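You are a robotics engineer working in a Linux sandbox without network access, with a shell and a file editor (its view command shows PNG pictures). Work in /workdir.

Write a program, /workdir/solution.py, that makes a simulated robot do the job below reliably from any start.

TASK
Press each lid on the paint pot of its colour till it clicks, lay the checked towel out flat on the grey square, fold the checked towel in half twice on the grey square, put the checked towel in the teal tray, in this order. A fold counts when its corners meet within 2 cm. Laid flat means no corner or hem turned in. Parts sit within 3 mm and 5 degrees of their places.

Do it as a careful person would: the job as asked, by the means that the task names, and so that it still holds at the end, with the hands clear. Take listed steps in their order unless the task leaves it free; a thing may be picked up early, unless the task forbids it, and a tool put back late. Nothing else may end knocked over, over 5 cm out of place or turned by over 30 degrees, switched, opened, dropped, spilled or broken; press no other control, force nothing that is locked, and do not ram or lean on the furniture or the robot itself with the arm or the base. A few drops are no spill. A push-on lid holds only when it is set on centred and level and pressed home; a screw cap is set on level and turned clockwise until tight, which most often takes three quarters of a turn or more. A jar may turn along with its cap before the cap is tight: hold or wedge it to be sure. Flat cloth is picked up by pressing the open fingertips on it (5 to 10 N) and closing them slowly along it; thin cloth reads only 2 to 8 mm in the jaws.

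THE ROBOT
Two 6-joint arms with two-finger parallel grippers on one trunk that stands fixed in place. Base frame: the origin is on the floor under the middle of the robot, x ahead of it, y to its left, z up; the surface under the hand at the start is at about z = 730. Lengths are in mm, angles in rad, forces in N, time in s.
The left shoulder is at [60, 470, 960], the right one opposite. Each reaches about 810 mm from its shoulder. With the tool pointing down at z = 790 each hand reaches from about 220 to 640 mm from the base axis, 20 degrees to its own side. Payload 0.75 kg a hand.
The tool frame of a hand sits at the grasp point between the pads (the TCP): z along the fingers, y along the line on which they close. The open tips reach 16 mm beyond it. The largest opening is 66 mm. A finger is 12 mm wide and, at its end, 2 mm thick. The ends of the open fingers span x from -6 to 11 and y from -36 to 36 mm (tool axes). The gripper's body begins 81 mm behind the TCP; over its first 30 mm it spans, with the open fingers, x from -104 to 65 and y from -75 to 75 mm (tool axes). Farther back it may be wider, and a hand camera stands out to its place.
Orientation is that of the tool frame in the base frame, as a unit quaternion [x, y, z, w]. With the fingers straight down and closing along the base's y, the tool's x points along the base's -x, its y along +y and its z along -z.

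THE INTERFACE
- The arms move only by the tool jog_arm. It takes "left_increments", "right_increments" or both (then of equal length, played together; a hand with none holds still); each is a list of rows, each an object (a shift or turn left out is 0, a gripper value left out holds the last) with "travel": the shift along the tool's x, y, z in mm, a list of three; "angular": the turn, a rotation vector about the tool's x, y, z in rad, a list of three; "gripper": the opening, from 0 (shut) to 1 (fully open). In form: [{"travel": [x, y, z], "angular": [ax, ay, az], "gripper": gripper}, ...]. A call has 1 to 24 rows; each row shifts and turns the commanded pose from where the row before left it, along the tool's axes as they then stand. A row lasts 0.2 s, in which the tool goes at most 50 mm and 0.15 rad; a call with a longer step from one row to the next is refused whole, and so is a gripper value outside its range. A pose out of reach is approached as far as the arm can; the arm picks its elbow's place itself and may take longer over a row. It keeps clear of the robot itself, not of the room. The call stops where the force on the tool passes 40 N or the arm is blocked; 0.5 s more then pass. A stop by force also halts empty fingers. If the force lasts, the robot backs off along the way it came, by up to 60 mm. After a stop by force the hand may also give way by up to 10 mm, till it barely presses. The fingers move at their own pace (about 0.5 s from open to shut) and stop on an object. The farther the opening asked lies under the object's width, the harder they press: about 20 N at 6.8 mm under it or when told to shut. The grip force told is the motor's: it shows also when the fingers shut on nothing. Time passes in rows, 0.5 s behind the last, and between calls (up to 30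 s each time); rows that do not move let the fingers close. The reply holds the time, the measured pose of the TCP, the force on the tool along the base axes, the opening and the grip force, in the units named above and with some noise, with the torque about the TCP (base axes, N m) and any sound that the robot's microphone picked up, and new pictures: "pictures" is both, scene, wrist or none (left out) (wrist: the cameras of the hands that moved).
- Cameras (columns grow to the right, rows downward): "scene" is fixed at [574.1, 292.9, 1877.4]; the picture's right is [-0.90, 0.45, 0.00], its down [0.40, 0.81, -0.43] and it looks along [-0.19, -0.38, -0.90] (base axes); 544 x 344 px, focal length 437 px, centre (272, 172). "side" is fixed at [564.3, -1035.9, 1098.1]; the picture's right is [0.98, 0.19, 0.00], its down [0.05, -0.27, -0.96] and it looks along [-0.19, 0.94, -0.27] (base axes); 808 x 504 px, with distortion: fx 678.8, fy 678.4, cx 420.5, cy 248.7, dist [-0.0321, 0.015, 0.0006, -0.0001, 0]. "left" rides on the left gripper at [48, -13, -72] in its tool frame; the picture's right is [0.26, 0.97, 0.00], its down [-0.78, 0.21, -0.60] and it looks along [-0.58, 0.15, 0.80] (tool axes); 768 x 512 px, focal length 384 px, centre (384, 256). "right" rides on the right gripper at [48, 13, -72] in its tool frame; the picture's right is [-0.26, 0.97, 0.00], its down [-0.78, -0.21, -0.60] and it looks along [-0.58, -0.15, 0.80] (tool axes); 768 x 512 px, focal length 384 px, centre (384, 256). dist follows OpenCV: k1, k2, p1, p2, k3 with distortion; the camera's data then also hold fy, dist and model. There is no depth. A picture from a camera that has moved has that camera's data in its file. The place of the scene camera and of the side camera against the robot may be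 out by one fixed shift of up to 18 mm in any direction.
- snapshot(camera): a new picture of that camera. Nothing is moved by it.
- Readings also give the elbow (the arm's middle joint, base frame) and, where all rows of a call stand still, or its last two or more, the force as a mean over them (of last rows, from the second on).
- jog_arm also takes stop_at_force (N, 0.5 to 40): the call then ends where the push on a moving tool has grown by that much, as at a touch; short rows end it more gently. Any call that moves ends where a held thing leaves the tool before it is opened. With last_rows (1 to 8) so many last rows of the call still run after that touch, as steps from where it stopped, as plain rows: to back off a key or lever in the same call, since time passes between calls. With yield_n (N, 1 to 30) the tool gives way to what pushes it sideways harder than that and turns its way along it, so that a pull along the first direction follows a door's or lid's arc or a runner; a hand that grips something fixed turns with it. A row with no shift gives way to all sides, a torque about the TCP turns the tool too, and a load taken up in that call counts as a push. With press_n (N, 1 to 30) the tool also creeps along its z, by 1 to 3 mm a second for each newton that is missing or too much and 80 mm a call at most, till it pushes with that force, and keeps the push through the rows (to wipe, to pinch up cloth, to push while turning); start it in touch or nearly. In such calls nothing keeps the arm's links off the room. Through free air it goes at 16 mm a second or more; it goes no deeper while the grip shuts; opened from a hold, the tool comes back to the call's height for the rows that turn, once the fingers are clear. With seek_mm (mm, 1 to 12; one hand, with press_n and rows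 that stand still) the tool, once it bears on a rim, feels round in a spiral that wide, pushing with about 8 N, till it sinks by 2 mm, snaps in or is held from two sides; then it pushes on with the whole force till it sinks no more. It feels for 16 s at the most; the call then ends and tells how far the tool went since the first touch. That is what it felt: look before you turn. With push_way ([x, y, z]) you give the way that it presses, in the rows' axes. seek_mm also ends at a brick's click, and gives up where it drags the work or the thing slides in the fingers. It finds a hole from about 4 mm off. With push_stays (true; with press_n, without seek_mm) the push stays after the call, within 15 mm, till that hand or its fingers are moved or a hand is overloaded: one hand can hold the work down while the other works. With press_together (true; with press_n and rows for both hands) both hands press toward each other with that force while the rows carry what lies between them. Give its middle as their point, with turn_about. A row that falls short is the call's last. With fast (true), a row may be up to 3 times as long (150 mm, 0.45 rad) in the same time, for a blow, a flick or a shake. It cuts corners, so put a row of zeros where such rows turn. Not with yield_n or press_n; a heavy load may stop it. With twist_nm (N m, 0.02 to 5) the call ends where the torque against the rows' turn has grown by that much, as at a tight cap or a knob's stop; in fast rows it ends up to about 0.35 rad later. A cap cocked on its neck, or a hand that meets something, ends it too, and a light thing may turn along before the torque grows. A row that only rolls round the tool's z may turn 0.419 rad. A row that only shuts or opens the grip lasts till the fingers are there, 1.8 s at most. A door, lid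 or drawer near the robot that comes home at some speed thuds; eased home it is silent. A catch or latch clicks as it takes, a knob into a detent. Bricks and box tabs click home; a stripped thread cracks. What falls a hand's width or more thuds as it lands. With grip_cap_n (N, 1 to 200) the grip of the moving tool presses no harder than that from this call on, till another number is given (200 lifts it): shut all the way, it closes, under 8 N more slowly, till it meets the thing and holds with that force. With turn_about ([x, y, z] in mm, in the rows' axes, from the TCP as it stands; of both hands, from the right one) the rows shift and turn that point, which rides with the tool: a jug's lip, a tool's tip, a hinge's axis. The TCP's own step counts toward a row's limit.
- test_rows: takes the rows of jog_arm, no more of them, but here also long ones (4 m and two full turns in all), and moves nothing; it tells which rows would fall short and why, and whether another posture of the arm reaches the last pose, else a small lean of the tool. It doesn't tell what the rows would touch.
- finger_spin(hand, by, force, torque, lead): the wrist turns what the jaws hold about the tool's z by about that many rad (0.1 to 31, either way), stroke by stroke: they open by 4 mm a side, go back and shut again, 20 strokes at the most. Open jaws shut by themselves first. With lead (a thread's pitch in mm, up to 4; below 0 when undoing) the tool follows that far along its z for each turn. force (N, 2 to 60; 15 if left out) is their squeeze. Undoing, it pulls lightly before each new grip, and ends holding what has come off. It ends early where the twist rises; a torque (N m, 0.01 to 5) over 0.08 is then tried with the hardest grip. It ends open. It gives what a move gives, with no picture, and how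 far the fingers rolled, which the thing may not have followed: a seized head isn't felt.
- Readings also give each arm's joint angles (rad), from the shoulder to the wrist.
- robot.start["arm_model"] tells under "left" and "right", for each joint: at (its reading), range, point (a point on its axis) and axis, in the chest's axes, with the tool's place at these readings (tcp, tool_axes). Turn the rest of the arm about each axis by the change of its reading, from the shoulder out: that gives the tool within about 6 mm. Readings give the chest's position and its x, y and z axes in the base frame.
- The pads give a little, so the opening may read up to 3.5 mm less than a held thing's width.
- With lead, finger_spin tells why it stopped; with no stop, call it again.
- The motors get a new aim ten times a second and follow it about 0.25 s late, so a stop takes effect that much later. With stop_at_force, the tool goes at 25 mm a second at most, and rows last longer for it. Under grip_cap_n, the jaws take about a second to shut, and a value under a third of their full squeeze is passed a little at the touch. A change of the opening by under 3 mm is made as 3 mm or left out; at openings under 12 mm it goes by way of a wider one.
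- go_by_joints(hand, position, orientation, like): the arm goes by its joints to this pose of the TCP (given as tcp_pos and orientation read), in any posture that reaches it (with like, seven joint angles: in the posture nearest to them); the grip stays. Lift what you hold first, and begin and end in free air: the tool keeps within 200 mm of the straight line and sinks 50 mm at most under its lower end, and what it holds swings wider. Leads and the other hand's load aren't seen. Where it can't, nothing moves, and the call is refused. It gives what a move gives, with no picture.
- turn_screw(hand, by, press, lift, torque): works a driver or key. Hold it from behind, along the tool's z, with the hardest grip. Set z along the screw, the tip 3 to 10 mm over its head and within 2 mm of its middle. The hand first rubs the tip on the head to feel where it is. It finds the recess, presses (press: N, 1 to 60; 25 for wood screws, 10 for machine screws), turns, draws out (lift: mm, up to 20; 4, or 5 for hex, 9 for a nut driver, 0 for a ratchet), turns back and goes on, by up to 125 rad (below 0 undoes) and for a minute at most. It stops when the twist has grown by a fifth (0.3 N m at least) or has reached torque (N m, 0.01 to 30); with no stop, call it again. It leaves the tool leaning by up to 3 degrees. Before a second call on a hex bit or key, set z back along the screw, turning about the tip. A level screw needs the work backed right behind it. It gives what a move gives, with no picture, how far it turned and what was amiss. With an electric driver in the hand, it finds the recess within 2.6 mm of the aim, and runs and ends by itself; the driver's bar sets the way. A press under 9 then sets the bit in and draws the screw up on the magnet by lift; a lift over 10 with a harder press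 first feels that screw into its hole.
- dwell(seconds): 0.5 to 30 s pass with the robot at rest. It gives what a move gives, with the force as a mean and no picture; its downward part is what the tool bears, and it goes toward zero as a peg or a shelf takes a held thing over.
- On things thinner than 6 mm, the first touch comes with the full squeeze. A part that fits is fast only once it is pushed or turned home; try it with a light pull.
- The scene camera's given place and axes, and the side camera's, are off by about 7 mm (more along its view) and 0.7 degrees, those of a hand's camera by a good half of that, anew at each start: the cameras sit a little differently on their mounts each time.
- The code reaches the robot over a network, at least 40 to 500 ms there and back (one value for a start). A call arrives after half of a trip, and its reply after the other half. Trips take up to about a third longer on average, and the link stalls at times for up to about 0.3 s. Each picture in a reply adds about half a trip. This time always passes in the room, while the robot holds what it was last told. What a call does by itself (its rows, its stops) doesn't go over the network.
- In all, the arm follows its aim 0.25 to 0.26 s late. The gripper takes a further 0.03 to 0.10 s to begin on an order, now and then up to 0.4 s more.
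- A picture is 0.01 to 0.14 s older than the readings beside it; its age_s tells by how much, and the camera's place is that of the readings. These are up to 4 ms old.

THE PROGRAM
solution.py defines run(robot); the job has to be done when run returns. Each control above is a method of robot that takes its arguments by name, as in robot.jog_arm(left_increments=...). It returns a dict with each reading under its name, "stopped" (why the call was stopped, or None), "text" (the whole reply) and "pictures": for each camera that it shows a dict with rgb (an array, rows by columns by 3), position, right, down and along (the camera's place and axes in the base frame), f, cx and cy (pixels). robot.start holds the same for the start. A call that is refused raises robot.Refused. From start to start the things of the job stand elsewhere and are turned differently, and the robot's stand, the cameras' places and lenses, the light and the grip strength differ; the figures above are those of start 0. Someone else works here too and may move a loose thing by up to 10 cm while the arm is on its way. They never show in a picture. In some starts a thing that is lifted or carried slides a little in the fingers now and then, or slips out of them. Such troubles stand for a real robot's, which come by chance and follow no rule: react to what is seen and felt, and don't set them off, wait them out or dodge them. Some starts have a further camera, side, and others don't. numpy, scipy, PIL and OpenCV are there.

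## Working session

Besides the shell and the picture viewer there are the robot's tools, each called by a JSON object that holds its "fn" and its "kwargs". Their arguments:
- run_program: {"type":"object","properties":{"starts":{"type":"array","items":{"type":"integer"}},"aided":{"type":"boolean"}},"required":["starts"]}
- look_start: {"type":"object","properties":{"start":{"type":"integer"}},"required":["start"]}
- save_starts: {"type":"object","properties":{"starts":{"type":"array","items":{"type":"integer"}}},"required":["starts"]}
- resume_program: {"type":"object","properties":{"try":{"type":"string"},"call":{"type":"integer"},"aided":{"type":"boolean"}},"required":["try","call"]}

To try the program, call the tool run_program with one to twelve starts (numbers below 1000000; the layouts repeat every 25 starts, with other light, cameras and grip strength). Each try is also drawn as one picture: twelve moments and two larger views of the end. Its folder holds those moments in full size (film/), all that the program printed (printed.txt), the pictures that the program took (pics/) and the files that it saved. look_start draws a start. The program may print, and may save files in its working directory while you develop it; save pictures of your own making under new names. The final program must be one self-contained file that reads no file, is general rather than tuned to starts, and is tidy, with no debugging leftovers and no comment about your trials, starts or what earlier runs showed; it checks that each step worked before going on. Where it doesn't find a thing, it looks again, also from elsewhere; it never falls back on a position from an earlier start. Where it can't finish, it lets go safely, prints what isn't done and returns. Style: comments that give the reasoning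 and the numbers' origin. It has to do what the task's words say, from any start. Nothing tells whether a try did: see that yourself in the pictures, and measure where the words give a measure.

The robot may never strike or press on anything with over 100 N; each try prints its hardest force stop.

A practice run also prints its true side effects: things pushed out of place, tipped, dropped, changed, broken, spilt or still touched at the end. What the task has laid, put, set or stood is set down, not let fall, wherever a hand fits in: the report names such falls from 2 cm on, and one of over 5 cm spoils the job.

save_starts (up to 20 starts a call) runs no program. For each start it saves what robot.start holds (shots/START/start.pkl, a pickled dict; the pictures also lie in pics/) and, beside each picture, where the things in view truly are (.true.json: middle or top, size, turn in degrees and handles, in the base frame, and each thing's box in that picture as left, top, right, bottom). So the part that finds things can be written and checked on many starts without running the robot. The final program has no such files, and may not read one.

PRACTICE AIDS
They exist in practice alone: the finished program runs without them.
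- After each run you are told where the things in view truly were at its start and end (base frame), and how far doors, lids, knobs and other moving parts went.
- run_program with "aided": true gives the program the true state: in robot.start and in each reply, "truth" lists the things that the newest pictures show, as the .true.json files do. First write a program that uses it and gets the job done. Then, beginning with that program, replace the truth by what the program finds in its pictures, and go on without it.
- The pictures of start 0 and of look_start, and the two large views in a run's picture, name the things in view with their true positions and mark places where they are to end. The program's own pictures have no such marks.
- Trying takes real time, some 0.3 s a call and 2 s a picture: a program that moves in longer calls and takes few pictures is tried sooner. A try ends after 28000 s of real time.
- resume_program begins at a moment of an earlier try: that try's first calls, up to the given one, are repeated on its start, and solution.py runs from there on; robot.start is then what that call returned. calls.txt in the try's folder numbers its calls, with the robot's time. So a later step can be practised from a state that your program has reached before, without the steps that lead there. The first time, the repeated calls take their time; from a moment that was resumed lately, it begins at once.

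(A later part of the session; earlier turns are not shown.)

```bash
cd /workdir; ls runs | tail -15; wc -l src/*.py; cat lg.sh
```

```text
069_start23
069_start24
069_start4
069_start7
069_start8
070_start0
070_start1
070_start12
070_start17
070_start19
070_start2
070_start23
070_start24
070_start7
070_start8
  159 src/a_head.py
  348 src/b_arm.py
  169 src/c_square.py
  100 src/d_lidsee.py
  210 src/e_lids.py
  192 src/f_clothsee.py
   33 src/f_tray.py
  227 src/g_towel.py
  291 src/h_job.py
   26 src/i_main.py
 1755 total
#!/bin/bash
# lg.sh RUN regex width
for d in runs/$1_start*; do echo "== ${d#runs/}"; grep -E "${2:-TOWEL|PINCH|STOP|short|SHAPE}" $d/log.txt | sed -e 's/\(\.[0-9]\)[0-9]\{2,\}/\1/g' -e 's/TOWEL//' -e 's/, /,/g' -e 's/run\///' | cut -c1-${3:-150}; done
```

```bash
cd /workdir; cat src/h_job.py
```

```text
# ---------------------------------------------------------------- spreading, folding and putting away

ROUNDS = 11
LANE = 95.0  # x, from the square's corner, of the line that the towel is drawn out along
# Where a hand looks for the towel: x and y from the square's corner, and yaw; the right hand looks right of y = -100.
SEARCHES = [(90, -60, -60), (150, 250, 0), (250, -200, 0), (100, -380, 0), (330, 350, 0)]
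# The towel's outline after no, one and two folds, and in the tray: its sides, by how much these may be
# shorter and longer, and how far it may stray from its corners and from straight sides. A neat towel
# measures within 7 mm on all of these; a corner or hem that is turned in or sticks out makes 15 or more.
Shape = namedtuple("Shape", "size shorter longer dent wave")
FLAT, HALF = Shape(TOWEL, 13, 10, 13, 10), Shape(TOWEL / (2, 1), 12, 10, 14, 10)
QUARTER, STORED = Shape(TOWEL / 2, 9, 13, 16, 12), Shape(TOWEL / 2, 16, 18, 20, 16)


class Towel(Hands):
    """The towel's part of the job.

    Cloth is always laid by letting it hang and then dragging it while the hands sink. As its lowest
    edge touches down they sink by only 2 in 5, since a steeper descent tucks that edge under.
    """

    def __init__(self, rig):
        super().__init__(rig)
        self.moved = False  # off the lids
        self.last_grip, self.lays = None, 0  # of the spreading
        self.steps_done = 0  # of laying flat, folding, folding again and putting away

    def run(self):
        """Look, and do the step that the towel's shape calls for; after one that went wrong, spread it afresh."""
        self.find_tray()
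        outline, tried = self.find(), 0
        for _ in range(ROUNDS):
            where = 150, 230
            if tried == 3 and self.has_shape(outline, STORED) and self.tray.outside(outline.edge).max() < 0:
                self.steps_done = 4
                return
            if tried >= 2 and self.lies_as(outline, QUARTER):
                self.steps_done = tried = 3
                self.put_away(outline)
                where = self.tray.middle - self.rig.corner
            elif tried >= 1 and self.lies_as(outline, HALF):
                self.steps_done = tried = 2
                self.fold_across(outline)
                where = 130, 130
            elif self.lies_as(outline, FLAT):
                self.steps_done = tried = 1
                self.fold_lengthwise(outline)
            else:
                self.steps_done = tried = 0
                self.spread(outline)
            self.let_go()
            truth_towel(self.rig, 'step%d' % tried)
            outline = self.find(where)
        raise Unfinished("the towel does not come out neatly")

    def find(self, where=None):
        """The towel's whole outline with the hands clear of it, looking first where it is expected."""
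        for x, y, yaw in ([] if where is None else [(*where, 0)]) + SEARCHES:
            stored = self.tray.outside(self.spot(x, y)) < -50
            arm, other = (self.right, self.left) if y < -100 or stored else (self.left, self.right)
            self.park(other)
            outline = self.outline(arm, self.spot(x, y), yaw)
            if outline.found:
                return outline
        raise Unfinished("the towel is not to be seen")

    def find_tray(self):
        self.park(self.right)
        if self.rig.scene_corner is not None:
            self.tray = find_tray(self.rig.overview(), self.rig.corner) or self.tray
        for x, y in ((330, -170), (250, -50), (330, -300)):
            if self.tray is None:
                self.tray = find_tray(self.view_of(self.right, self.spot(x, y), 450, 0), self.rig.corner)
        if self.tray is None:
            raise Unfinished("the tray is not to be seen")
        say('TRAY', self.tray[0] - self.rig.corner, bearing(self.tray[1]))

    def has_shape(self, outline, shape):
        corners, dent, wave = outline.quadrangle()
        off = np.linalg.norm(np.roll(corners, -1, 0) - corners, axis=1) - np.tile(sorted(shape.size)[::-1], 2)
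        place = outline.edge - self.rig.corner
        square = outline.squareness(unit(corners[1] - corners[0]))
        if abs(off).max() < 60: say('SHAPE', shape.size, 'off', off, 'dent %.1f wave %.1f area %.2f sq %.2f' % (dent, wave, outline.area / shape.size.prod(), square), place.min(0), place.max(0))
        return -shape.shorter < off.min() and off.max() < shape.longer and dent < shape.dent and wave < shape.wave

    def lies_as(self, outline, shape):
        """Whether the towel has this shape and lies on the square."""
        place = outline.edge - self.rig.corner
        return self.has_shape(outline, shape) and place.min() > -2 and np.all(place < SQUARE + 2)

    def margin(self):
        """y for the towel's right hem: on the square, and clear of the tray, which may jut onto it."""
        return next((y for y in range(22, 150, 4)
                     if self.tray.outside(self.rig.corner + np.linspace((0, y), (320, y), 30)).min() > 15), 150)

    def reaches(self, arm, tip):
        return arm.lean_for(at(tip.point + DEPTHS[0] * tip.inward, TABLE)) <= 42

    # ---- spreading

    def take_to_square(self):
        """Take the towel off a lid, if that has not been done yet; tells whether it was taken now."""
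        if self.moved:
            return False
        self.find_tray()
        for _ in range(4):
            self.moved = self.moved or self.draw_out(self.find())
            self.let_go()
        self.park(self.left)
        return True

    def spread(self, outline):
        """One move towards a flat towel: lay it by a long hem if one shows, else draw it out to bare its corners."""
        hems = [(score + 0.2 * min(map(outline.cornerness, ends)) + 0.1 * (ends[0].point[1] > ends[1].point[1]), *ends)
                for score, *ends in outline.hems() if score > 0.4 and self.can_take(*ends)]
        say('HEMS', round(outline.area / TOWEL.prod(), 2), [round(float(h[0]), 2) for h in outline.hems()], [round(float(h[0]), 2) for h in hems])
        # A fold that runs along the stripes looks like a hem: start afresh if two lays have not opened the towel.
        if hems and self.lays < (5 if outline.area > 0.75 * TOWEL.prod() else 2):
            self.last_grip, self.lays = None, self.lays + 1
            self.lay_by_hem(*max(hems, key=lambda hem: hem[0])[1:])
            return
        sure = self.last_grip is not None or max(map(outline.cornerness, outline.tips()), default=0) > 0.6
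        drawn = self.draw_out(outline)
        truth_towel(self.rig, 'drawn')
        self.last_grip, self.lays = self.left.tip[:2] if drawn else None, 0
        if drawn and sure and self.show_ears():
            self.last_grip = None

    def can_take(self, *ends):
        right, left = sorted(ends, key=lambda tip: tip.point[1])
        return (unit(left.point - right.point)[1] > 0.3 and self.reaches(self.right, right)
                and self.reaches(self.left, left))

    def draw_out(self, outline):
        """The left hand hangs the towel from a tip and lays it along the lane; it then still holds that tip.

        The corner that is farthest from the grip hangs lowest, and so trails and comes to lie free.
        """
        def merit(tip):
            far = 0.0 if self.last_grip is None else norm(tip.point - self.last_grip) / 400
            return (outline.cornerness(tip) + far - self.left.lean_for(at(tip.point, TABLE)) / 60
                    - (self.tray.outside(tip.point) < 30))

        tips = sorted(outline.tips(), key=merit)
        near = [tip for tip in tips if self.reaches(self.left, tip)]
        if not near:
            self.park(self.left)
            tips = [tip for tip in tips if self.reaches(self.right, tip)]
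            if tips and self.take(self.right, tips[-1]) and self.lift(150):
                self.carry({self.right: -90}, [(LANE, -100, 250), (LANE, 100, 30)])
            return False
        self.park(self.right)
        if not (self.take(self.left, near[-1]) and self.lift(160)):
            return False
        first = -150 - self.rig.corner[1]  # as far to the right as the arm reaches up there
        last = min(515, self.in_reach(self.right, LANE, 300, 0, (0, -1), 40)[1] + 330)
        way = {self.left: -90}
        # Hung from a corner the towel is up to 430 long, from elsewhere down to 300.
        return (self.carry(way, [(LANE, first + 100, 455), (LANE, first, 435)], step=35)
                and self.carry(way, [(LANE, first + 400, 285), (LANE, last - 15, 110), (LANE, last, 25)]))

    def show_ears(self):
        """The right hand takes the trailing corner too, and the towel is laid folded along the line between the two.

        If that is a diagonal, the other two corners then stick out towards the robot.
        """
        held = self.left.tip[:2]
        outline = self.outline(self.right, self.spot(LANE, held[1] - self.rig.corner[1] - 370), 70, 380, 1)
        tips = [tip for tip in outline.tips() if self.reaches(self.right, tip) and norm(tip.point - held) > 250]
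        if not tips or not self.take(self.right, max(tips, key=lambda tip: norm(tip.point - held) + 50 * outline.cornerness(tip))):
            return False
        ways, y = {self.right: 90, self.left: -90}, self.margin() + 25
        if not self.carry(ways, [(LANE, y + 30, 225)], self.gap() - 15):
            return False
        gap, far = self.stretch() - 5, self.in_reach(self.right, 280, y, 0, (-1, 0), 36)[0]
        # The two flaps hang 130 to 205 low.
        if self.carry(ways, [(-10, y, 210), (0.6 * far, y, 135), (far, y, 9)], gap, 20):
            self.smooth_down({self.left: vec(0, 30), self.right: vec(0, -30)})
        return True

    def lay_by_hem(self, first, second):
        """Hang the towel from both ends of a long hem and lay it out, with the same face up as the hem has now.

        The pleats run along the hem; slanting ones would leave ridges across the towel.
        """
        towards = first.point[1] > second.point[1]  # the hem is on the robot's side of the cloth
        left, right = (first, second) if towards else (second, first)
        way, ways = bearing(left.point - right.point), {self.right: 90, self.left: -90}
        self.park(self.right)
        if not (self.take(self.left, left, way + 180) and self.take(self.right, right, way)):
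            return
        y, gap = self.margin() + 40, min(self.gap() - 10, 290)
        if not (self.lift(120) and self.carry(ways, [(170, y + 15, 300)], gap)):
            return
        gap = self.stretch()
        truth_towel(self.rig, 'hem')
        if towards:
            start, end = self.in_reach(self.right, 380, y, 260, (-1, 0), 58)[0], 92
        else:
            start, end = -10, max(230, self.in_reach(self.right, 270, y, 0, (-1, 0), 40)[0])
        # The far hem hangs 220 low under the hands and 255 between them.
        if self.carry(ways, [(start, y, 260), (start + 0.42 * (end - start), y, 205), (end, y, 9)], gap, 20):
            truth_towel(self.rig, 'laid')
            outward = -33 if towards else 33
            self.smooth_down({self.left: vec(outward, 8), self.right: vec(outward, -8)})

    # ---- folding

    @staticmethod
    def ends(outline):
        """The right and the left short side of the towel's outline, each as its near and its far corner."""
        corners = outline.quadrangle()[0]
        sides = sorted((corners[[1, 2]], corners[[3, 0]]), key=lambda side: side[:, 1].sum())
        return [side[side[:, 0].argsort()] for side in sides]

    def pinch_along(self, arm, point, way):
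        """Raise a pleat at point, along way as nearly as the arm's reach allows."""
        axes = self.rig.best_axes(arm, at(point, TABLE), [(abs(lean) + 2 * abs(twist), tool(way + twist, lean))
                                                          for lean in range(-48, 49, 3) for twist in range(-24, 25, 8)])
        return any(self.pinch(arm, point, axes, way, opening) for opening in (JAWS, 58, 64))

    def fold_lengthwise(self, outline):
        """Lift the towel by its long middle line, so that both halves hang alike, and lay it down doubled."""
        right, left = (side.mean(0) for side in self.ends(outline))
        way, ways = unit(left - right), {self.right: 90, self.left: -90}
        self.park(self.right)
        if not (self.pinch_along(self.left, left - 35 * way, bearing(-way))
                and self.pinch_along(self.right, right + 35 * way, bearing(way)) and self.lift(140)):
            return
        y, gap = self.margin() + 35, self.gap()
        start = self.in_reach(self.right, 310, y, 130, (-1, 0), 55)[0]
        end = max(55, 268 - self.rig.corner[0])  # any nearer, and the hands would meet the robot's bench
        # Less the pleat in the jaws, each half hangs 115 low.
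        if self.carry(ways, [(start, y, 132), (start + 0.52 * (end - start), y, 80), (end, y, 9)], gap, 15):
            self.rig.grip(self.twist, 14)  # the pleat would stay standing: push it over
            self.rig.move({arm: (arm.tip + (-22, 0, 2), arm.pose()[1]) for arm in self.twist}, step=12)
            self.withdraw()

    def fold_across(self, outline):
        """Take the left end of the doubled towel over to its right end; held off its middle, it would roll up."""
        right, left = (side.mean(0) for side in self.ends(outline))
        way = unit(right - left)
        self.park(self.right)
        if not self.pinch_edge(self.left, left - (5, 0), way, 44, 5):  # the soft arm creeps outward as it presses
            return
        start = self.left.tip[:2] - self.rig.corner
        end = start + (norm(right - left) - 2 * 46) * way  # as far inside the one end as the pinch was inside the other
        arc = [(*(start + share * (end - start)), height) for share, height in ((0.15, 80), (0.5, 140), (0.8, 90), (1, 22))]
        if self.carry({self.left: bearing(way)}, arc, step=18):
            self.let_go(30)
            truth_towel(self.rig, 'hooked')
            self.unhook(self.left, self.rig.corner + end - 32 * way, way, OPEN)

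    # ---- putting away

    def slide(self, middle, point):
        """Slide the folded towel until the right hand reaches point; gives the shift. Pressed layers slide as one."""
        way, place = vec(-0.3, -0.95), point - self.rig.corner
        shift = self.in_reach(self.right, *place, 0, way, 12) - place
        if norm(shift) == 0:
            return shift
        self.touch(self.left, middle, self.rig.level(self.left, at(middle + shift, TABLE), -45)[1], OPEN, 6, 4)
        start = self.left.tip
        self.rig.press(self.left, self.stroke(self.left, shift + 8 * way, [None] * int(2 + norm(shift) / 10)) + [{}], 6)
        shift = (self.left.tip - start)[:2]
        self.withdraw(self.left)
        return shift

    def put_away(self, outline):
        """Draw the folded towel into the tray by the corner where its own four meet, so that these cannot part."""
        right, left = self.ends(outline)
        way = unit(left.mean(0) - right.mean(0))
        edge = right[1] + 28 * unit(right[0] - right[1])
        edge = edge + self.slide(np.mean([right, left], (0, 1)), edge + 48 * way)
        self.park(self.left)
        self.find_tray()
        if not any(self.pinch_edge(self.right, edge, way, depth, 7) for depth in (48, 54)):
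            return
        truth_towel(self.rig, 'pinched3')
        middle, along = self.tray.middle - self.rig.corner, self.tray.way
        # In the end the pinch lies 40 mm beyond the towel's middle and 50 to its right; the towel trails
        # aslant behind it. At 130 mm up, the side that droops from the pinch clears the rim.
        start, end = self.right.tip[:2] - self.rig.corner, middle - 40 * across(along) - 48 * along
        back = 0.5 * across(along) + 0.87 * along
        if (self.carry({self.right: bearing(way)}, [(*start, 60), (*(0.85 * start + 0.15 * end), 125)], step=18)
                and self.carry({self.right: bearing(along)},
                               [(*(end + 150 * back), 130), (*(end + 50 * back), 70), (*end, 22)], step=15)):
            self.let_go(44)
            truth_towel(self.rig, 'released')
            self.unhook(self.right, self.rig.corner + end + 12 * along, -along, 56, TRAY_FLOOR)
```

```bash
cd /workdir; cat src/g_towel.py
```

```text
# ---------------------------------------------------------------- handling cloth

SIGHT = unit(vec(-0.26, 0, 1.04))  # the middle of the part of the picture that the fingers leave free
JAWS = 50.0  # the opening that a pinch begins with; from under 40 the stiff cloth raises no pleat
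# How far inside a corner it is pinched at the first, second and third try. Nearer to it, the tip stays bent.
DEPTHS = (43, 50, 58)
SQUEEZE = 16.0  # with a set force the jaws close on against the friction of the counter; without, they stall


class Hands:
    """Looking at cloth, pinching it, carrying it and letting it go."""

    def __init__(self, rig):
        self.rig, self.left, self.right = rig, rig.left, rig.right
        self.tray = None
        self.twist = {}  # for each hand that holds cloth: its yaw less the bearing that the cloth has from it

    def spot(self, x, y, height=0.0):
        return at(self.rig.corner + (x, y), TABLE + height)

    def in_reach(self, arm, x, y, height, way, lean):
        """x and y from the square's corner, moved along way until the arm reaches them with this lean."""
        place = vec(x, y)
        while arm.lean_for(self.spot(*place, height)) > lean and norm(place - (x, y)) < 300:
            place += 5 * vec(*way)
        return place

    def park(self, arm):
        tip = self.spot(70, 520, 270) if arm is self.left else self.spot(70, -330, 250)
        if norm(arm.tip - tip) > 30:
            self.rig.travel(arm, *arm.reaching(tip), width=OPEN)

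    def view_of(self, arm, point, distance, yaw):
        """A picture with point in the free part, from as straight above as the arm reaches."""
        poses = []
        for lean in range(0, 51, 5):
            axes = tool(yaw, lean, arm.bearing(point))
            tip = at(point, TABLE) - axes @ (LENS + distance * SIGHT)
            poses.append((min(self.rig.room(arm, tip, axes), 20), -lean, tip, axes))
            if poses[-1][0] == 20:
                break
        self.rig.travel(arm, *max(poses, key=lambda pose: pose[:2])[2:], height=TABLE + 90, width=OPEN)
        return self.rig.look(arm)

    def outline(self, arm, point, yaw=0.0, distance=470, most=4):
        """Look at point, and on from there until all of the towel is seen."""
        views = []
        while point is not None and len(views) < most:
            views.append(self.view_of(arm, point, distance, yaw))
            outline = Outline(views, self.rig.corner, self.tray)
            point = outline.beyond([other.tip for other in self.twist])
        debug(outline, views)
        return outline

    # ---- taking hold

    def touch(self, arm, middle, axes, opening, force, above=0.0):
        """Bring the fingertips down on cloth and press; from 4 mm above a single layer the press finds it."""
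        self.rig.travel(arm, at(middle, TABLE + 45 + above), axes, height=TABLE + 90, width=opening)
        for height, step in ((15, 12), (4, 8)):
            if self.rig.move({arm: (at(middle, TABLE + height + above), axes)}, step=step, stop_at_force=16)["stopped"]:
                break
        self.rig.press(arm, [{}] * 4, force)

    @staticmethod
    def stroke(arm, shift, widths):
        """Rows that shift the hand along the counter in even steps, one for each opening (None keeps the last)."""
        travel = (arm.pose()[1].T @ at(shift / len(widths), 0)).tolist()
        return [{"travel": travel} if width is None else {"travel": travel, "gripper": width / OPEN} for width in widths]

    def pinch(self, arm, middle, axes, way, opening=JAWS):
        """Press both fingertips on the cloth and shut them; tells whether they hold it."""
        self.touch(arm, middle, axes, opening, 8)
        self.rig.press(arm, [{"gripper": 0.0}, {}, {}], 8, grip_cap_n=SQUEEZE)
        return self.caught(arm, axes, way)

    def astride(self, arm, point, way, roll):
        """Axes with the jaws along way, and the finger that lies behind set lower by roll."""
        options = [(abs(lean) + abs(wrap(yaw - arm.bearing(point))) / 10,
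                    turn(at(-across(way), 0) * np.radians(roll)) @ tool(yaw, lean))
                   for yaw in bearing(way) + vec(-90, 90) for lean in range(-48, 49, 4)]
        return self.rig.best_axes(arm, at(point, TABLE), options)

    def pinch_edge(self, arm, edge, inward, depth, roll):
        """Pinch all layers at an edge: one finger pins them depth inside it, the other shoves them up from the counter.

        A plain pinch takes the top layer alone. The roll makes up for the layers under the inner finger.
        """
        opening = depth + 10
        axes = self.astride(arm, edge + depth * inward, inward, roll)
        self.touch(arm, edge + (depth - opening / 2) * inward, axes, opening, 10, 2)
        # The jaws take four rows to shut; meanwhile the hand follows, so that the inner finger stands still.
        self.rig.press(arm, self.stroke(arm, opening / 2 * inward, [0] * 4) + [{}, {}], 10, grip_cap_n=SQUEEZE)
        return self.caught(arm, axes, bearing(inward))

    def caught(self, arm, axes, way):
        """Lift a pinch off the counter, and note how it holds the cloth if it does."""
        self.rig.move({arm: (arm.tip + 16 * UP, axes)}, step=10, width=0)
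        say('PINCH', arm.name, arm.tip[:2] - self.rig.corner, 'twist', int(wrap(tilt_and_yaw(axes)[1] - way)), arm.width, arm.squeeze)
        if self.holds(arm):
            self.twist[arm] = wrap(tilt_and_yaw(axes)[1] - way)
        return arm in self.twist

    @staticmethod
    def holds(*arms):
        """A pleat reads from 1.5 mm for one layer to 14 for four."""
        return all(0.8 < arm.width < 20 for arm in arms)

    def hold_for(self, arm, outline, tip, depth, way):
        """The hand's pose for a pinch about depth inside a tip of the outline, its pleat along way if that can be.

        Both fingers have to find cloth.
        """
        inside = morph(outline.mask, cv2.MORPH_ERODE, 4)
        wish = tip.point + depth * tip.inward
        shifts = np.array([along * tip.inward + aside * across(tip.inward)
                           for along in range(0, 29, 2) for aside in range(-20, 21, 2)])
        options, middles = [], {}
        side = 1 if arm is self.left else -1
        for twist in side * np.arange(-45, 121, 15):  # the wrist can keep these while the cloth is carried
            yaw = way + twist
            feet = np.array([jaw * (JAWS / 2) * across(heading(yaw)) + end * heading(yaw)
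                             for jaw in (-1, 1) for end in (-3, 3)])
            costs = np.linalg.norm(shifts, axis=1) + 50 * ~outline.value(inside, (wish + shifts)[:, None] + feet).all(1)
            for lean in range(-49, 50, 7):
                axes = tool(yaw, lean)
                middles[id(axes)] = wish + shifts[costs.argmin()]
                options.append((costs.min() + 25 * abs(np.sin(np.radians(twist))) + abs(twist) / 20 + abs(lean) / 3, axes))
        axes = self.rig.best_axes(arm, at(wish, TABLE), options)
        return middles[id(axes)], axes

    def take(self, arm, tip, way=None):
        """Look at a tip of the outline from nearby, for it may have been moved, and pinch it; deeper at each try."""
        for depth in DEPTHS:
            yaw = arm.bearing(tip.point) + np.clip(wrap(bearing(tip.inward) - arm.bearing(tip.point)), -120, 120)
            outline = self.outline(arm, tip.point + 20 * tip.inward, yaw, 260, 1)
            near = [other for other in outline.tips() if norm(other.point - tip.point) < 50]
            if not near:
                return False
            tip = min(near, key=lambda other: norm(other.point - tip.point) + other.angle / 5)
            along = bearing(tip.inward) if way is None else way
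            middle, axes = self.hold_for(arm, outline, tip, depth, along)
            say('TIP', tip.point - self.rig.corner, int(bearing(tip.inward)), 'depth', int(norm(middle - tip.point)))
            if self.pinch(arm, middle, axes, along):
                return True
        return False

    # ---- carrying

    def held(self, arm, tip, way):
        """A pose at tip in which the held cloth has the bearing way; level if near the counter."""
        yaw, towards = way + self.twist[arm], arm.bearing(tip)
        if tip[2] < TABLE + 12 and abs(wrap(yaw - towards)) < ROLL:
            return self.rig.level(arm, tip, yaw)
        pose = arm.reaching(tip, yaw)
        if self.rig.room(arm, *pose) > 12:
            return pose
        yaw = tilt_and_yaw(pose[1])[1]
        return tip, self.rig.best_axes(arm, tip, [(abs(lean) + abs(aside) / 7, tool(yaw, lean, towards + aside))
                                                  for lean in range(-20, 66, 5) for aside in range(-40, 41, 20)])

    def carry(self, ways, stations, gap=0.0, step=25):
        """Carry the cloth through stations (x, y, height); the second of two hands keeps gap to the left."""
        for x, y, height in stations:
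            poses = {arm: self.held(arm, self.spot(x, y + k * gap, height), way) for k, (arm, way) in enumerate(ways.items())}
            if not self.shift(poses, step):
                return False
        return True

    def shift(self, poses, step):
        """Move the hands that hold cloth; tells whether they got there and still hold it."""
        for _ in range(4):  # a pleat that settles in the jaws stops the call just as one that leaves them
            stopped = self.rig.move(poses, step=step)["stopped"]
            if not stopped or "left the tool" not in stopped or not self.holds(*poses):
                break
        return not stopped and self.holds(*poses)

    def lift(self, height):
        return self.shift({arm: (at(arm.tip, TABLE + height), arm.pose()[1]) for arm in self.twist}, 25)

    def gap(self):
        return norm(self.left.tip - self.right.tip)

    def stretch(self):
        """Draw the hands apart until the cloth between them is taut, and give the gap at which it just is."""
        arms, pulls = (self.left, self.right), []
        while self.gap() < norm(TOWEL) and self.holds(*arms) and len(pulls) < 30:
            way = unit(self.left.tip - self.right.tip)
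            self.rig.move({arm: (arm.tip + side * 6 * way, arm.pose()[1]) for arm, side in zip(arms, (1, -1))}, step=6)
            pulls.append((self.right.force - self.left.force) @ way)
            if pulls[-1] > min(min(pulls) + 7, 22):  # the least pull read is the joints' friction
                break
        say('TAUT', round(self.gap()), np.array(pulls))
        return self.gap() - 14

    # ---- letting go

    def smooth_down(self, shifts):
        """Open the fingers while they press and shift outward, which draws each pleat flat."""
        for arm, shift in shifts.items():
            self.rig.press(arm, [{}] * 3, 4)
            self.rig.press(arm, self.stroke(arm, shift, [*np.linspace(0, JAWS, 5)[1:], None]) + [{}], 4,
                           push_stays=True, grip_cap_n=200)
        self.withdraw()

    def unhook(self, arm, point, outward, opening, above=0.0):
        """An edge stays bent back after a pinch: one finger pins the cloth at point, the other sweeps the edge flat."""
        self.touch(arm, point, self.astride(arm, point, outward, 6), 0, 8, 5 + above)
        self.rig.press(arm, self.stroke(arm, opening / 2 * outward, np.linspace(0, opening, 5)[1:]) + [{}, {}], 8,
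                       grip_cap_n=200)
        self.withdraw(arm)

    def let_go(self, opening=JAWS):
        """Set down whatever is held and open the hands."""
        if not self.twist:
            return
        for arm in self.twist:
            if self.holds(arm) and arm.tip[2] > TABLE + 50:
                way = tilt_and_yaw(arm.pose()[1])[1] - self.twist[arm]
                self.rig.move({arm: self.held(arm, at(arm.tip, TABLE + 35), way)}, step=25, stop_at_force=20)
        self.rig.grip(self.twist, opening)
        self.withdraw()

    def withdraw(self, *arms):
        self.rig.move({arm: (arm.tip + 70 * UP, arm.pose()[1]) for arm in arms or self.twist}, step=20)
        self.twist = {}
```

```bash
cd /workdir; cat src/f_clothsee.py; cat src/i_main.py; cat dev/devlog.py
```

```text
# ---------------------------------------------------------------- seeing the towel

TOWEL = vec(275.0, 395.0)
CLOTH_Z = TABLE + 2  # the top of one layer
CELL = 1.5  # of the towel's map


def stripes_in(rgb, white):
    """The towel's red checks: more red than green, but as much blue as green, unlike wood or paint."""
    red, green, blue = np.moveaxis(np.log((rgb + 2) / white), -1, 0)
    return (red - green > 0.1) & (abs(green - blue) < 0.3 * (red - green) + 0.06) & (red > -1.5)


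def disc(radius):
    size = 2 * int(round(radius / CELL)) + 1
    return cv2.getStructuringElement(cv2.MORPH_ELLIPSE, (size, size))


def morph(mask, operation, radius):
    return cv2.morphologyEx(mask.astype(np.uint8), operation, disc(radius)) > 0


Tip = namedtuple("Tip", "point inward angle")  # a convex corner of the outline


class Outline:
    """The towel's outline on the counter: what is cloth in all the views that show it."""

    def __init__(self, views, corner, tray):
        self.low, high = corner + (-70, -470), corner + SQUARE + (15, 15)
        self.cells = View.cells(self.low, high, CELL, CLOTH_Z)
        place = self.cells[..., :2] - corner
        self.dark = np.all((place > 5) & (place < SQUARE - 5), 2) | (tray.outside(self.cells) < -10)  # the ground
        self.seen, self.stripes, bare = (np.zeros(self.dark.shape, bool) for _ in range(3))
        self.views = views
        for view in views:
            view.classes = view.classes or self.classify(view)
            cloth, stripes, seen = view.classes
            self.seen |= seen
            self.stripes |= stripes
            bare |= seen & ~cloth
        labels, count = ndimage.label(morph(self.seen & ~bare, cv2.MORPH_OPEN, 3))
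        red = np.bincount(labels[self.stripes], minlength=count + 2)[1:]
        self.found = red.max() * CELL ** 2 > 300
        self.mask = ndimage.binary_fill_holes(labels == 1 + red.argmax()) & self.found
        self.area = self.mask.sum() * CELL ** 2
        self.points = self.cells[self.mask][:, :2]
        self.edge = self.trace_edge() if self.found else np.zeros((0, 2))

    def classify(self, view):
        """Which cells a view shows as cloth, as stripe, and at all.

        The towel's white is warmer than the square's grey by 0.2 in log(red / blue), in shadow too,
        and than the tray by more. From the white counter it hardly differs: there the stripes must tell.
        """
        rgb = view.sample(cv2.GaussianBlur(view.rgb.astype(np.float32), (0, 0), 0.7), self.cells) + 2
        rays = self.cells - view.position
        seen = (view.sample(view.free, self.cells) > 0.99) & (-rays[..., 2] > 0.5 * np.linalg.norm(rays, axis=2))
        stripes = morph(stripes_in(rgb, view.white) & seen, cv2.MORPH_OPEN, 1.5)
        checks = morph(stripes, cv2.MORPH_CLOSE, 24)
        between = checks & ~morph(stripes, cv2.MORPH_DILATE, 3) & seen
        if between.sum() < 30:
            return stripes, stripes, seen
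        warmth, level = np.log(rgb[..., 0] / rgb[..., 2]), rgb[..., 0]
        warm = (warmth > np.median(warmth[between]) - 0.1) & (level > 0.3 * np.median(level[between]))
        near = morph(checks, cv2.MORPH_DILATE, 45)
        return np.where(self.dark, warm & near, morph(checks, cv2.MORPH_DILATE, 5)) & seen, stripes, seen

    def trace_edge(self):
        """The outline as points 1 mm apart, anticlockwise."""
        contours, _ = cv2.findContours(self.mask.astype(np.uint8), cv2.RETR_EXTERNAL, cv2.CHAIN_APPROX_NONE)
        edge = self.low + CELL * max(contours, key=len)[:, 0, ::-1]
        edge = ndimage.gaussian_filter1d(edge, 1.5, axis=0, mode="wrap")
        length = np.r_[0, np.cumsum(np.linalg.norm(np.diff(edge, axis=0), axis=1))]
        edge = np.column_stack([np.interp(np.arange(0, length[-1]), length, edge[:, k]) for k in (0, 1)])
        return edge if cv2.contourArea(edge.astype(np.float32), True) > 0 else edge[::-1]

    def value(self, image, points):
        index = np.round((np.asarray(points)[..., :2] - self.low) / CELL).astype(int)
        index = np.clip(index, 0, np.array(image.shape) - 1)
        return image[index[..., 0], index[..., 1]]

    def beyond(self, ignore):
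        """A point just past the longest stretch where the towel runs out of the views, or None.

        Stretches near the points to ignore are left out.
        """
        unseen = morph(~self.seen, cv2.MORPH_OPEN, 3)
        border = self.mask & morph(unseen, cv2.MORPH_DILATE, 7)
        for point in ignore:
            border &= np.linalg.norm(self.cells[..., :2] - point[:2], axis=2) > 150
        labels, count = ndimage.label(border)
        if not count:
            return None
        longest = labels == 1 + np.bincount(labels.ravel())[1:].argmax()
        return self.cells[morph(longest, cv2.MORPH_DILATE, 90) & unseen][:, :2].mean(0)

    def tips(self, span=35):
        """The outline's convex corners, where they are in full view."""
        if len(self.edge) < 4 * span:
            return []
        back, ahead = (np.roll(self.edge, k, 0) - self.edge for k in (span, -span))
        first = np.degrees(np.arctan2(ahead[:, 1], ahead[:, 0]))
        angle = (np.degrees(np.arctan2(back[:, 1], back[:, 0])) - first) % 360
        sharpest = (angle == ndimage.minimum_filter1d(angle, span, mode="wrap")) & (angle < 140)
        clear = morph(self.seen, cv2.MORPH_ERODE, 6)
        return [Tip(self.edge[k], heading(first[k] + angle[k] / 2), angle[k])
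                for k in np.flatnonzero(sharpest) if self.value(clear, self.edge[k])]

    @cached_property
    def weave(self):
        """For each cell the stripes' direction, taken four times so that warp and weft agree, as a complex number."""
        total = np.zeros(self.mask.shape, complex)
        for view in self.views:
            rgb = view.sample(view.rgb, self.cells) + 2
            redness = np.log(rgb[..., 0] / rgb[..., 1])
            slope = sum(k * ndimage.gaussian_filter(redness, 1.3, order=order) for k, order in ((1, (1, 0)), (1j, (0, 1))))
            total += slope ** 4 / (abs(slope) ** 2 + 1e-9) * morph(self.mask & view.classes[2], cv2.MORPH_ERODE, 4)
        total = ndimage.gaussian_filter(total, 9 / CELL)
        return total / (abs(total) + 1e-9) * self.mask

    def aligned(self, start, way, lengths, offsets):
        """How well the stripes run along way in a band to its left: 1 if they do, 0 if 22 degrees off or bare."""
        band = start + lengths[:, None, None] * way + offsets[:, None] * across(way)
        return np.clip((self.value(self.weave, band) * complex(*way) ** -4).real, 0, 1).mean(1)

    def squareness(self, way):
        """The share of the towel whose stripes run along and across way, to within 15 degrees."""
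        return np.mean((self.weave[self.mask] * complex(*way) ** -4).real > 0.5)

    def cornerness(self, tip):
        """From 0 to 1: a true corner is square and has the stripes along both its sides; that of a fold seldom has."""
        sides = [self.aligned(tip.point, heading(bearing(tip.inward) + side * 45), np.arange(15, 70, 5.0),
                              -side * vec(10, 20)).mean() for side in (-1, 1)]
        return np.mean(sides) * np.exp(-((tip.angle - 95) / 35) ** 2)

    def notch(self, tip, side):
        """The first hollow corner of the outline on one side of a tip, or None."""
        first = np.linalg.norm(self.edge - tip.point, axis=1).argmin()
        path = self.edge[(first + side * np.arange(220)) % len(self.edge)]
        steps = path[15:] - path[:-15]
        angles = np.degrees(np.arctan2(steps[:, 1], steps[:, 0]))
        bend = -side * wrap(angles[15:] - angles[:-15])
        return path[15 + bend.argmax()] if bend.max() > 45 else None

    def hems(self):
        """Pairs of tips that a long hem may join with nothing lying across it, as (score, first, second).

        The cloth lies to the left of the way from the first to the second. A hem is either part of the
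        outline all along, or it leaves the outline at a notch and, as its stripes tell, runs on over another flap.
        """
        found = []
        for first, second in permutations(self.tips(), 2):
            length, way = norm(second.point - first.point), unit(second.point - first.point)
            angles = wrap(bearing(first.inward) - bearing(way)), wrap(bearing(-way) - bearing(second.inward))
            if not (290 < length < TOWEL[1] + 25 and all(-5 < angle < 85 for angle in angles)):
                continue
            lengths = np.linspace(30, length - 30, 30)
            bare = ~self.value(self.mask, first.point + np.outer(lengths, way) - 22 * across(way))
            score = self.aligned(first.point, way, lengths, vec(15, 25, 35, 45)).mean() * bare.mean() ** 2
            for ear, other, side in ((first, second, 1), (second, first, -1)):
                notch = self.notch(ear, side)
                if notch is not None and unit(notch - ear.point) @ unit(other.point - ear.point) > 0.9:
                    on_top = self.aligned(notch, unit(notch - ear.point), np.arange(25, 80, 5.0), side * vec(12, 20, 28))
                    score = max(score, (0.6 + 0.3 * self.cornerness(ear)) * on_top.mean())
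            found.append((score, first, second))
        return found

    def quadrangle(self):
        """Four lines fitted to the outline: their corners, and how far the outline strays from corners and lines.

        The corners run anticlockwise and begin with a long side.
        """
        corners = cv2.boxPoints(cv2.minAreaRect(self.edge.astype(np.float32))).astype(float)
        if cv2.contourArea(corners.astype(np.float32), True) < 0:
            corners = corners[::-1]
        if norm(corners[1] - corners[0]) < norm(corners[2] - corners[1]):
            corners = np.roll(corners, 1, 0)
        sides = np.roll(corners, -1, 0) - corners
        nearest = np.argmin([(self.edge - c) @ across(unit(side)) for c, side in zip(corners, sides)], 0)
        normals, offsets, wave = [], [], 0.0
        for k, (corner, side) in enumerate(zip(corners, sides)):
            share = (self.edge - corner) @ side / (side @ side)
            points = self.edge[(nearest == k) & (abs(share - 0.5) < 0.5 - 25 / norm(side))]
            if len(points) < 10:
                return corners, np.inf, np.inf
            line = cv2.fitLine(points.astype(np.float32), cv2.DIST_L1, 0, 0.01, 0.01).ravel()
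            normals.append(across(line[:2]))
            offsets.append(normals[-1] @ line[2:])
            wave = max(wave, abs(points @ normals[-1] - offsets[-1]).max())
        corners = np.array([np.linalg.lstsq([normals[k - 1], normals[k]], [offsets[k - 1], offsets[k]])[0] for k in range(4)])
        return corners, max(np.linalg.norm(self.edge - corner, axis=1).min() for corner in corners), wave

# ---------------------------------------------------------------- the job

TOWEL_STEPS = ["lay the towel flat", "fold it in half", "fold it again", "put it in the tray"]


def run(robot):
    rig = Rig(robot)
    towel, lids = Towel(rig), None
    try:
        calibrate(rig)
        save_state(rig)
        lids = Lids(rig, towel)
        lids.run()
        say('LIDS DONE')
        towel.run()
        print("Done: the lids are on, and the towel lies folded in the tray.")
    except (Unfinished, robot.Refused) as reason:
        say('UNFINISHED', reason)
        steps = ["press on the %s lid" % colour for colour in PAINTS if lids is None or colour not in lids.closed]
        print("Stopped, since %s. Not done: %s." % (reason, "; ".join(steps + TOWEL_STEPS[towel.steps_done:])))
    if lids is not None:
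        towel.let_go()
        lids.let_go()
        for arm in (rig.left, rig.right):
            towel.park(arm)
import pickle, time, sys
np.set_printoptions(precision=1,suppress=True,linewidth=220)
_f=open('log.txt','w'); LOG=[]; _N=[0]; _T=[time.time()]
def say(*a): print(*a,file=_f,flush=True)
def trace(rig,rows,reply,options):
    _N[0]+=1; fr=sys._getframe(2); names=[]
    while fr and len(names)<3:
        if fr.f_code.co_name not in('jog','move','<module>'): names.append(fr.f_code.co_name)
        if fr.f_code.co_name=='run': break
        fr=fr.f_back
    for arm in rows:
        tip,R=arm.pose()
        say('#%d'%_N[0],'/'.join(names[::-1]),arm.name[0],'t=%.0f/%.0f'%(reply['time_s'],time.time()-_T[0]),tip,'roll %.1f lean %.0f'%(np.degrees(np.arcsin(R[2,1])),np.degrees(np.arccos(min(1,-R[2,2])))),'F',arm.force.round().astype(int),'w',arm.width,arm.squeeze,('STOP '+reply['stopped'].split(':',1)[-1][:44] if reply['stopped'] else ''),*[l[:170] for l in reply['text'].split('\n') if ('sound' in l or 'short' in l or 'click' in l or 'heard' in l)])
    if reply.get('truth'): rig.truth={t['name']:t for t in reply['truth']} if not hasattr(rig,'truth') else {**rig.truth,**{t['name']:t for t in reply['truth']}}
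_view=Arm.view; _V=[0]
def view(self,picture,other):
    v=_view(self,picture,other); _V[0]+=1
    with open('v%03d_%s.pkl'%(_N[0],self.name),'wb') as f:
        pickle.dump(dict(jpg=None,position=v.position,axes=v.axes,tip=v.tip,hand_axes=v.hand_axes,width=self.width,reading=v.reading,read_position=picture['position'],free=np.packbits(v.free),corner=_RIG[0].corner,truth=getattr(_RIG[0],'truth',None),png=cv2.imencode('.png',v.rgb[...,::-1])[1]),f)
    return v
Arm.view=view
_RIG=[None]; _init=Rig.__init__; _ov=Rig.overview
def init(self,robot):
    _init(self,robot); _RIG[0]=self
    if robot.start.get('truth'): self.truth={t['name']:t for t in robot.start['truth']}
Rig.__init__=init
def truth_towel(rig,note=''):
    if not hasattr(rig,'truth'): return
    r=rig.robot.snapshot(camera='scene'); _N[0]+=1
    rig.truth={**getattr(rig,'truth',{}),**{t['name']:t for t in r['truth']}}; t=rig.truth['checked towel']
    C=np.array(t['own_corners'])+at(rig.corner+SQUARE/2-rig.truth['grey square']['top'][:2],0); say('#%d'%_N[0],'TOWEL',note,(C-at(rig.corner,730)).astype(int).tolist(),t['lies_open'],t['top_z'],'edges',np.linalg.norm(C-np.roll(C,-1,0),axis=1))
    if note[:4]=='step' and note!='step0': say('PAIRS',note,[int(norm(C[a]-C[b])) for a,b in((0,1),(3,2),(0,3),(1,2),(0,2),(1,3))])
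    return C
def save_state(rig):
    say('STATE',_N[0],repr(dict(corner=rig.corner.round(2).tolist(),scene=rig.scene_corner.tolist(),left=rig.left.error.round(5).tolist(),right=rig.right.error.round(5).tolist())))
def load_state(rig,s):
    rig.corner=np.array(s['corner']);rig.scene_corner=np.array(s.get('scene',s['corner']));rig.left.error=np.array(s['left']);rig.right.error=np.array(s['right'])
def show_outline(o,views,crop=True,name=''):
    img=np.zeros(o.mask.shape+(3,),np.float32); best=np.zeros(o.mask.shape)
    for v in views:
        seen=v.sample(v.free,o.cells)>0.99; q=seen/np.linalg.norm(o.cells-v.position,axis=2)
        m=q>best; img[m]=v.sample(v.rgb,o.cells)[m]; best=np.maximum(best,q)
    img=cv2.resize(img[...,::-1].astype(np.uint8),None,fx=2,fy=2)
    px=lambda p:tuple(((np.asarray(p)[:2]-o.low)/CELL*2+0.5)[::-1].astype(int).tolist())
    for p in o.edge[::3]: cv2.circle(img,px(p),0,(0,255,0),-1)
    for t in o.tips(): cv2.line(img,px(t.point),px(t.point+30*t.inward),(255,0,0),2); cv2.putText(img,'%d'%(100*o.cornerness(t)),px(t.point-18*t.inward),0,0.6,(0,0,255),2)
    for sc,a,b in o.hems():
        if sc>0.25: cv2.line(img,px(a.point),px(b.point),(0,200,255),1); cv2.putText(img,'%d'%(100*sc),px((a.point+b.point)/2+20*across(unit(b.point-a.point))),0,0.7,(200,0,0),2)
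    if crop and o.found:
        a=px(o.points.min(0)-30);b=px(o.points.max(0)+30); img=img[max(0,a[1]):b[1],max(0,a[0]):b[0]]
    img=img.copy(); cv2.putText(img,name,(3,18),0,0.7,(0,255,255),2)
    return img
def debug(o,views):
    cv2.imwrite('o%03d.png'%_N[0],show_outline(o,views))
    say('OUTLINE',_N[0],int(o.area),[((t[0]-_RIG[0].corner).astype(int).tolist(),int(100*o.cornerness(t))) for t in o.tips()])
```

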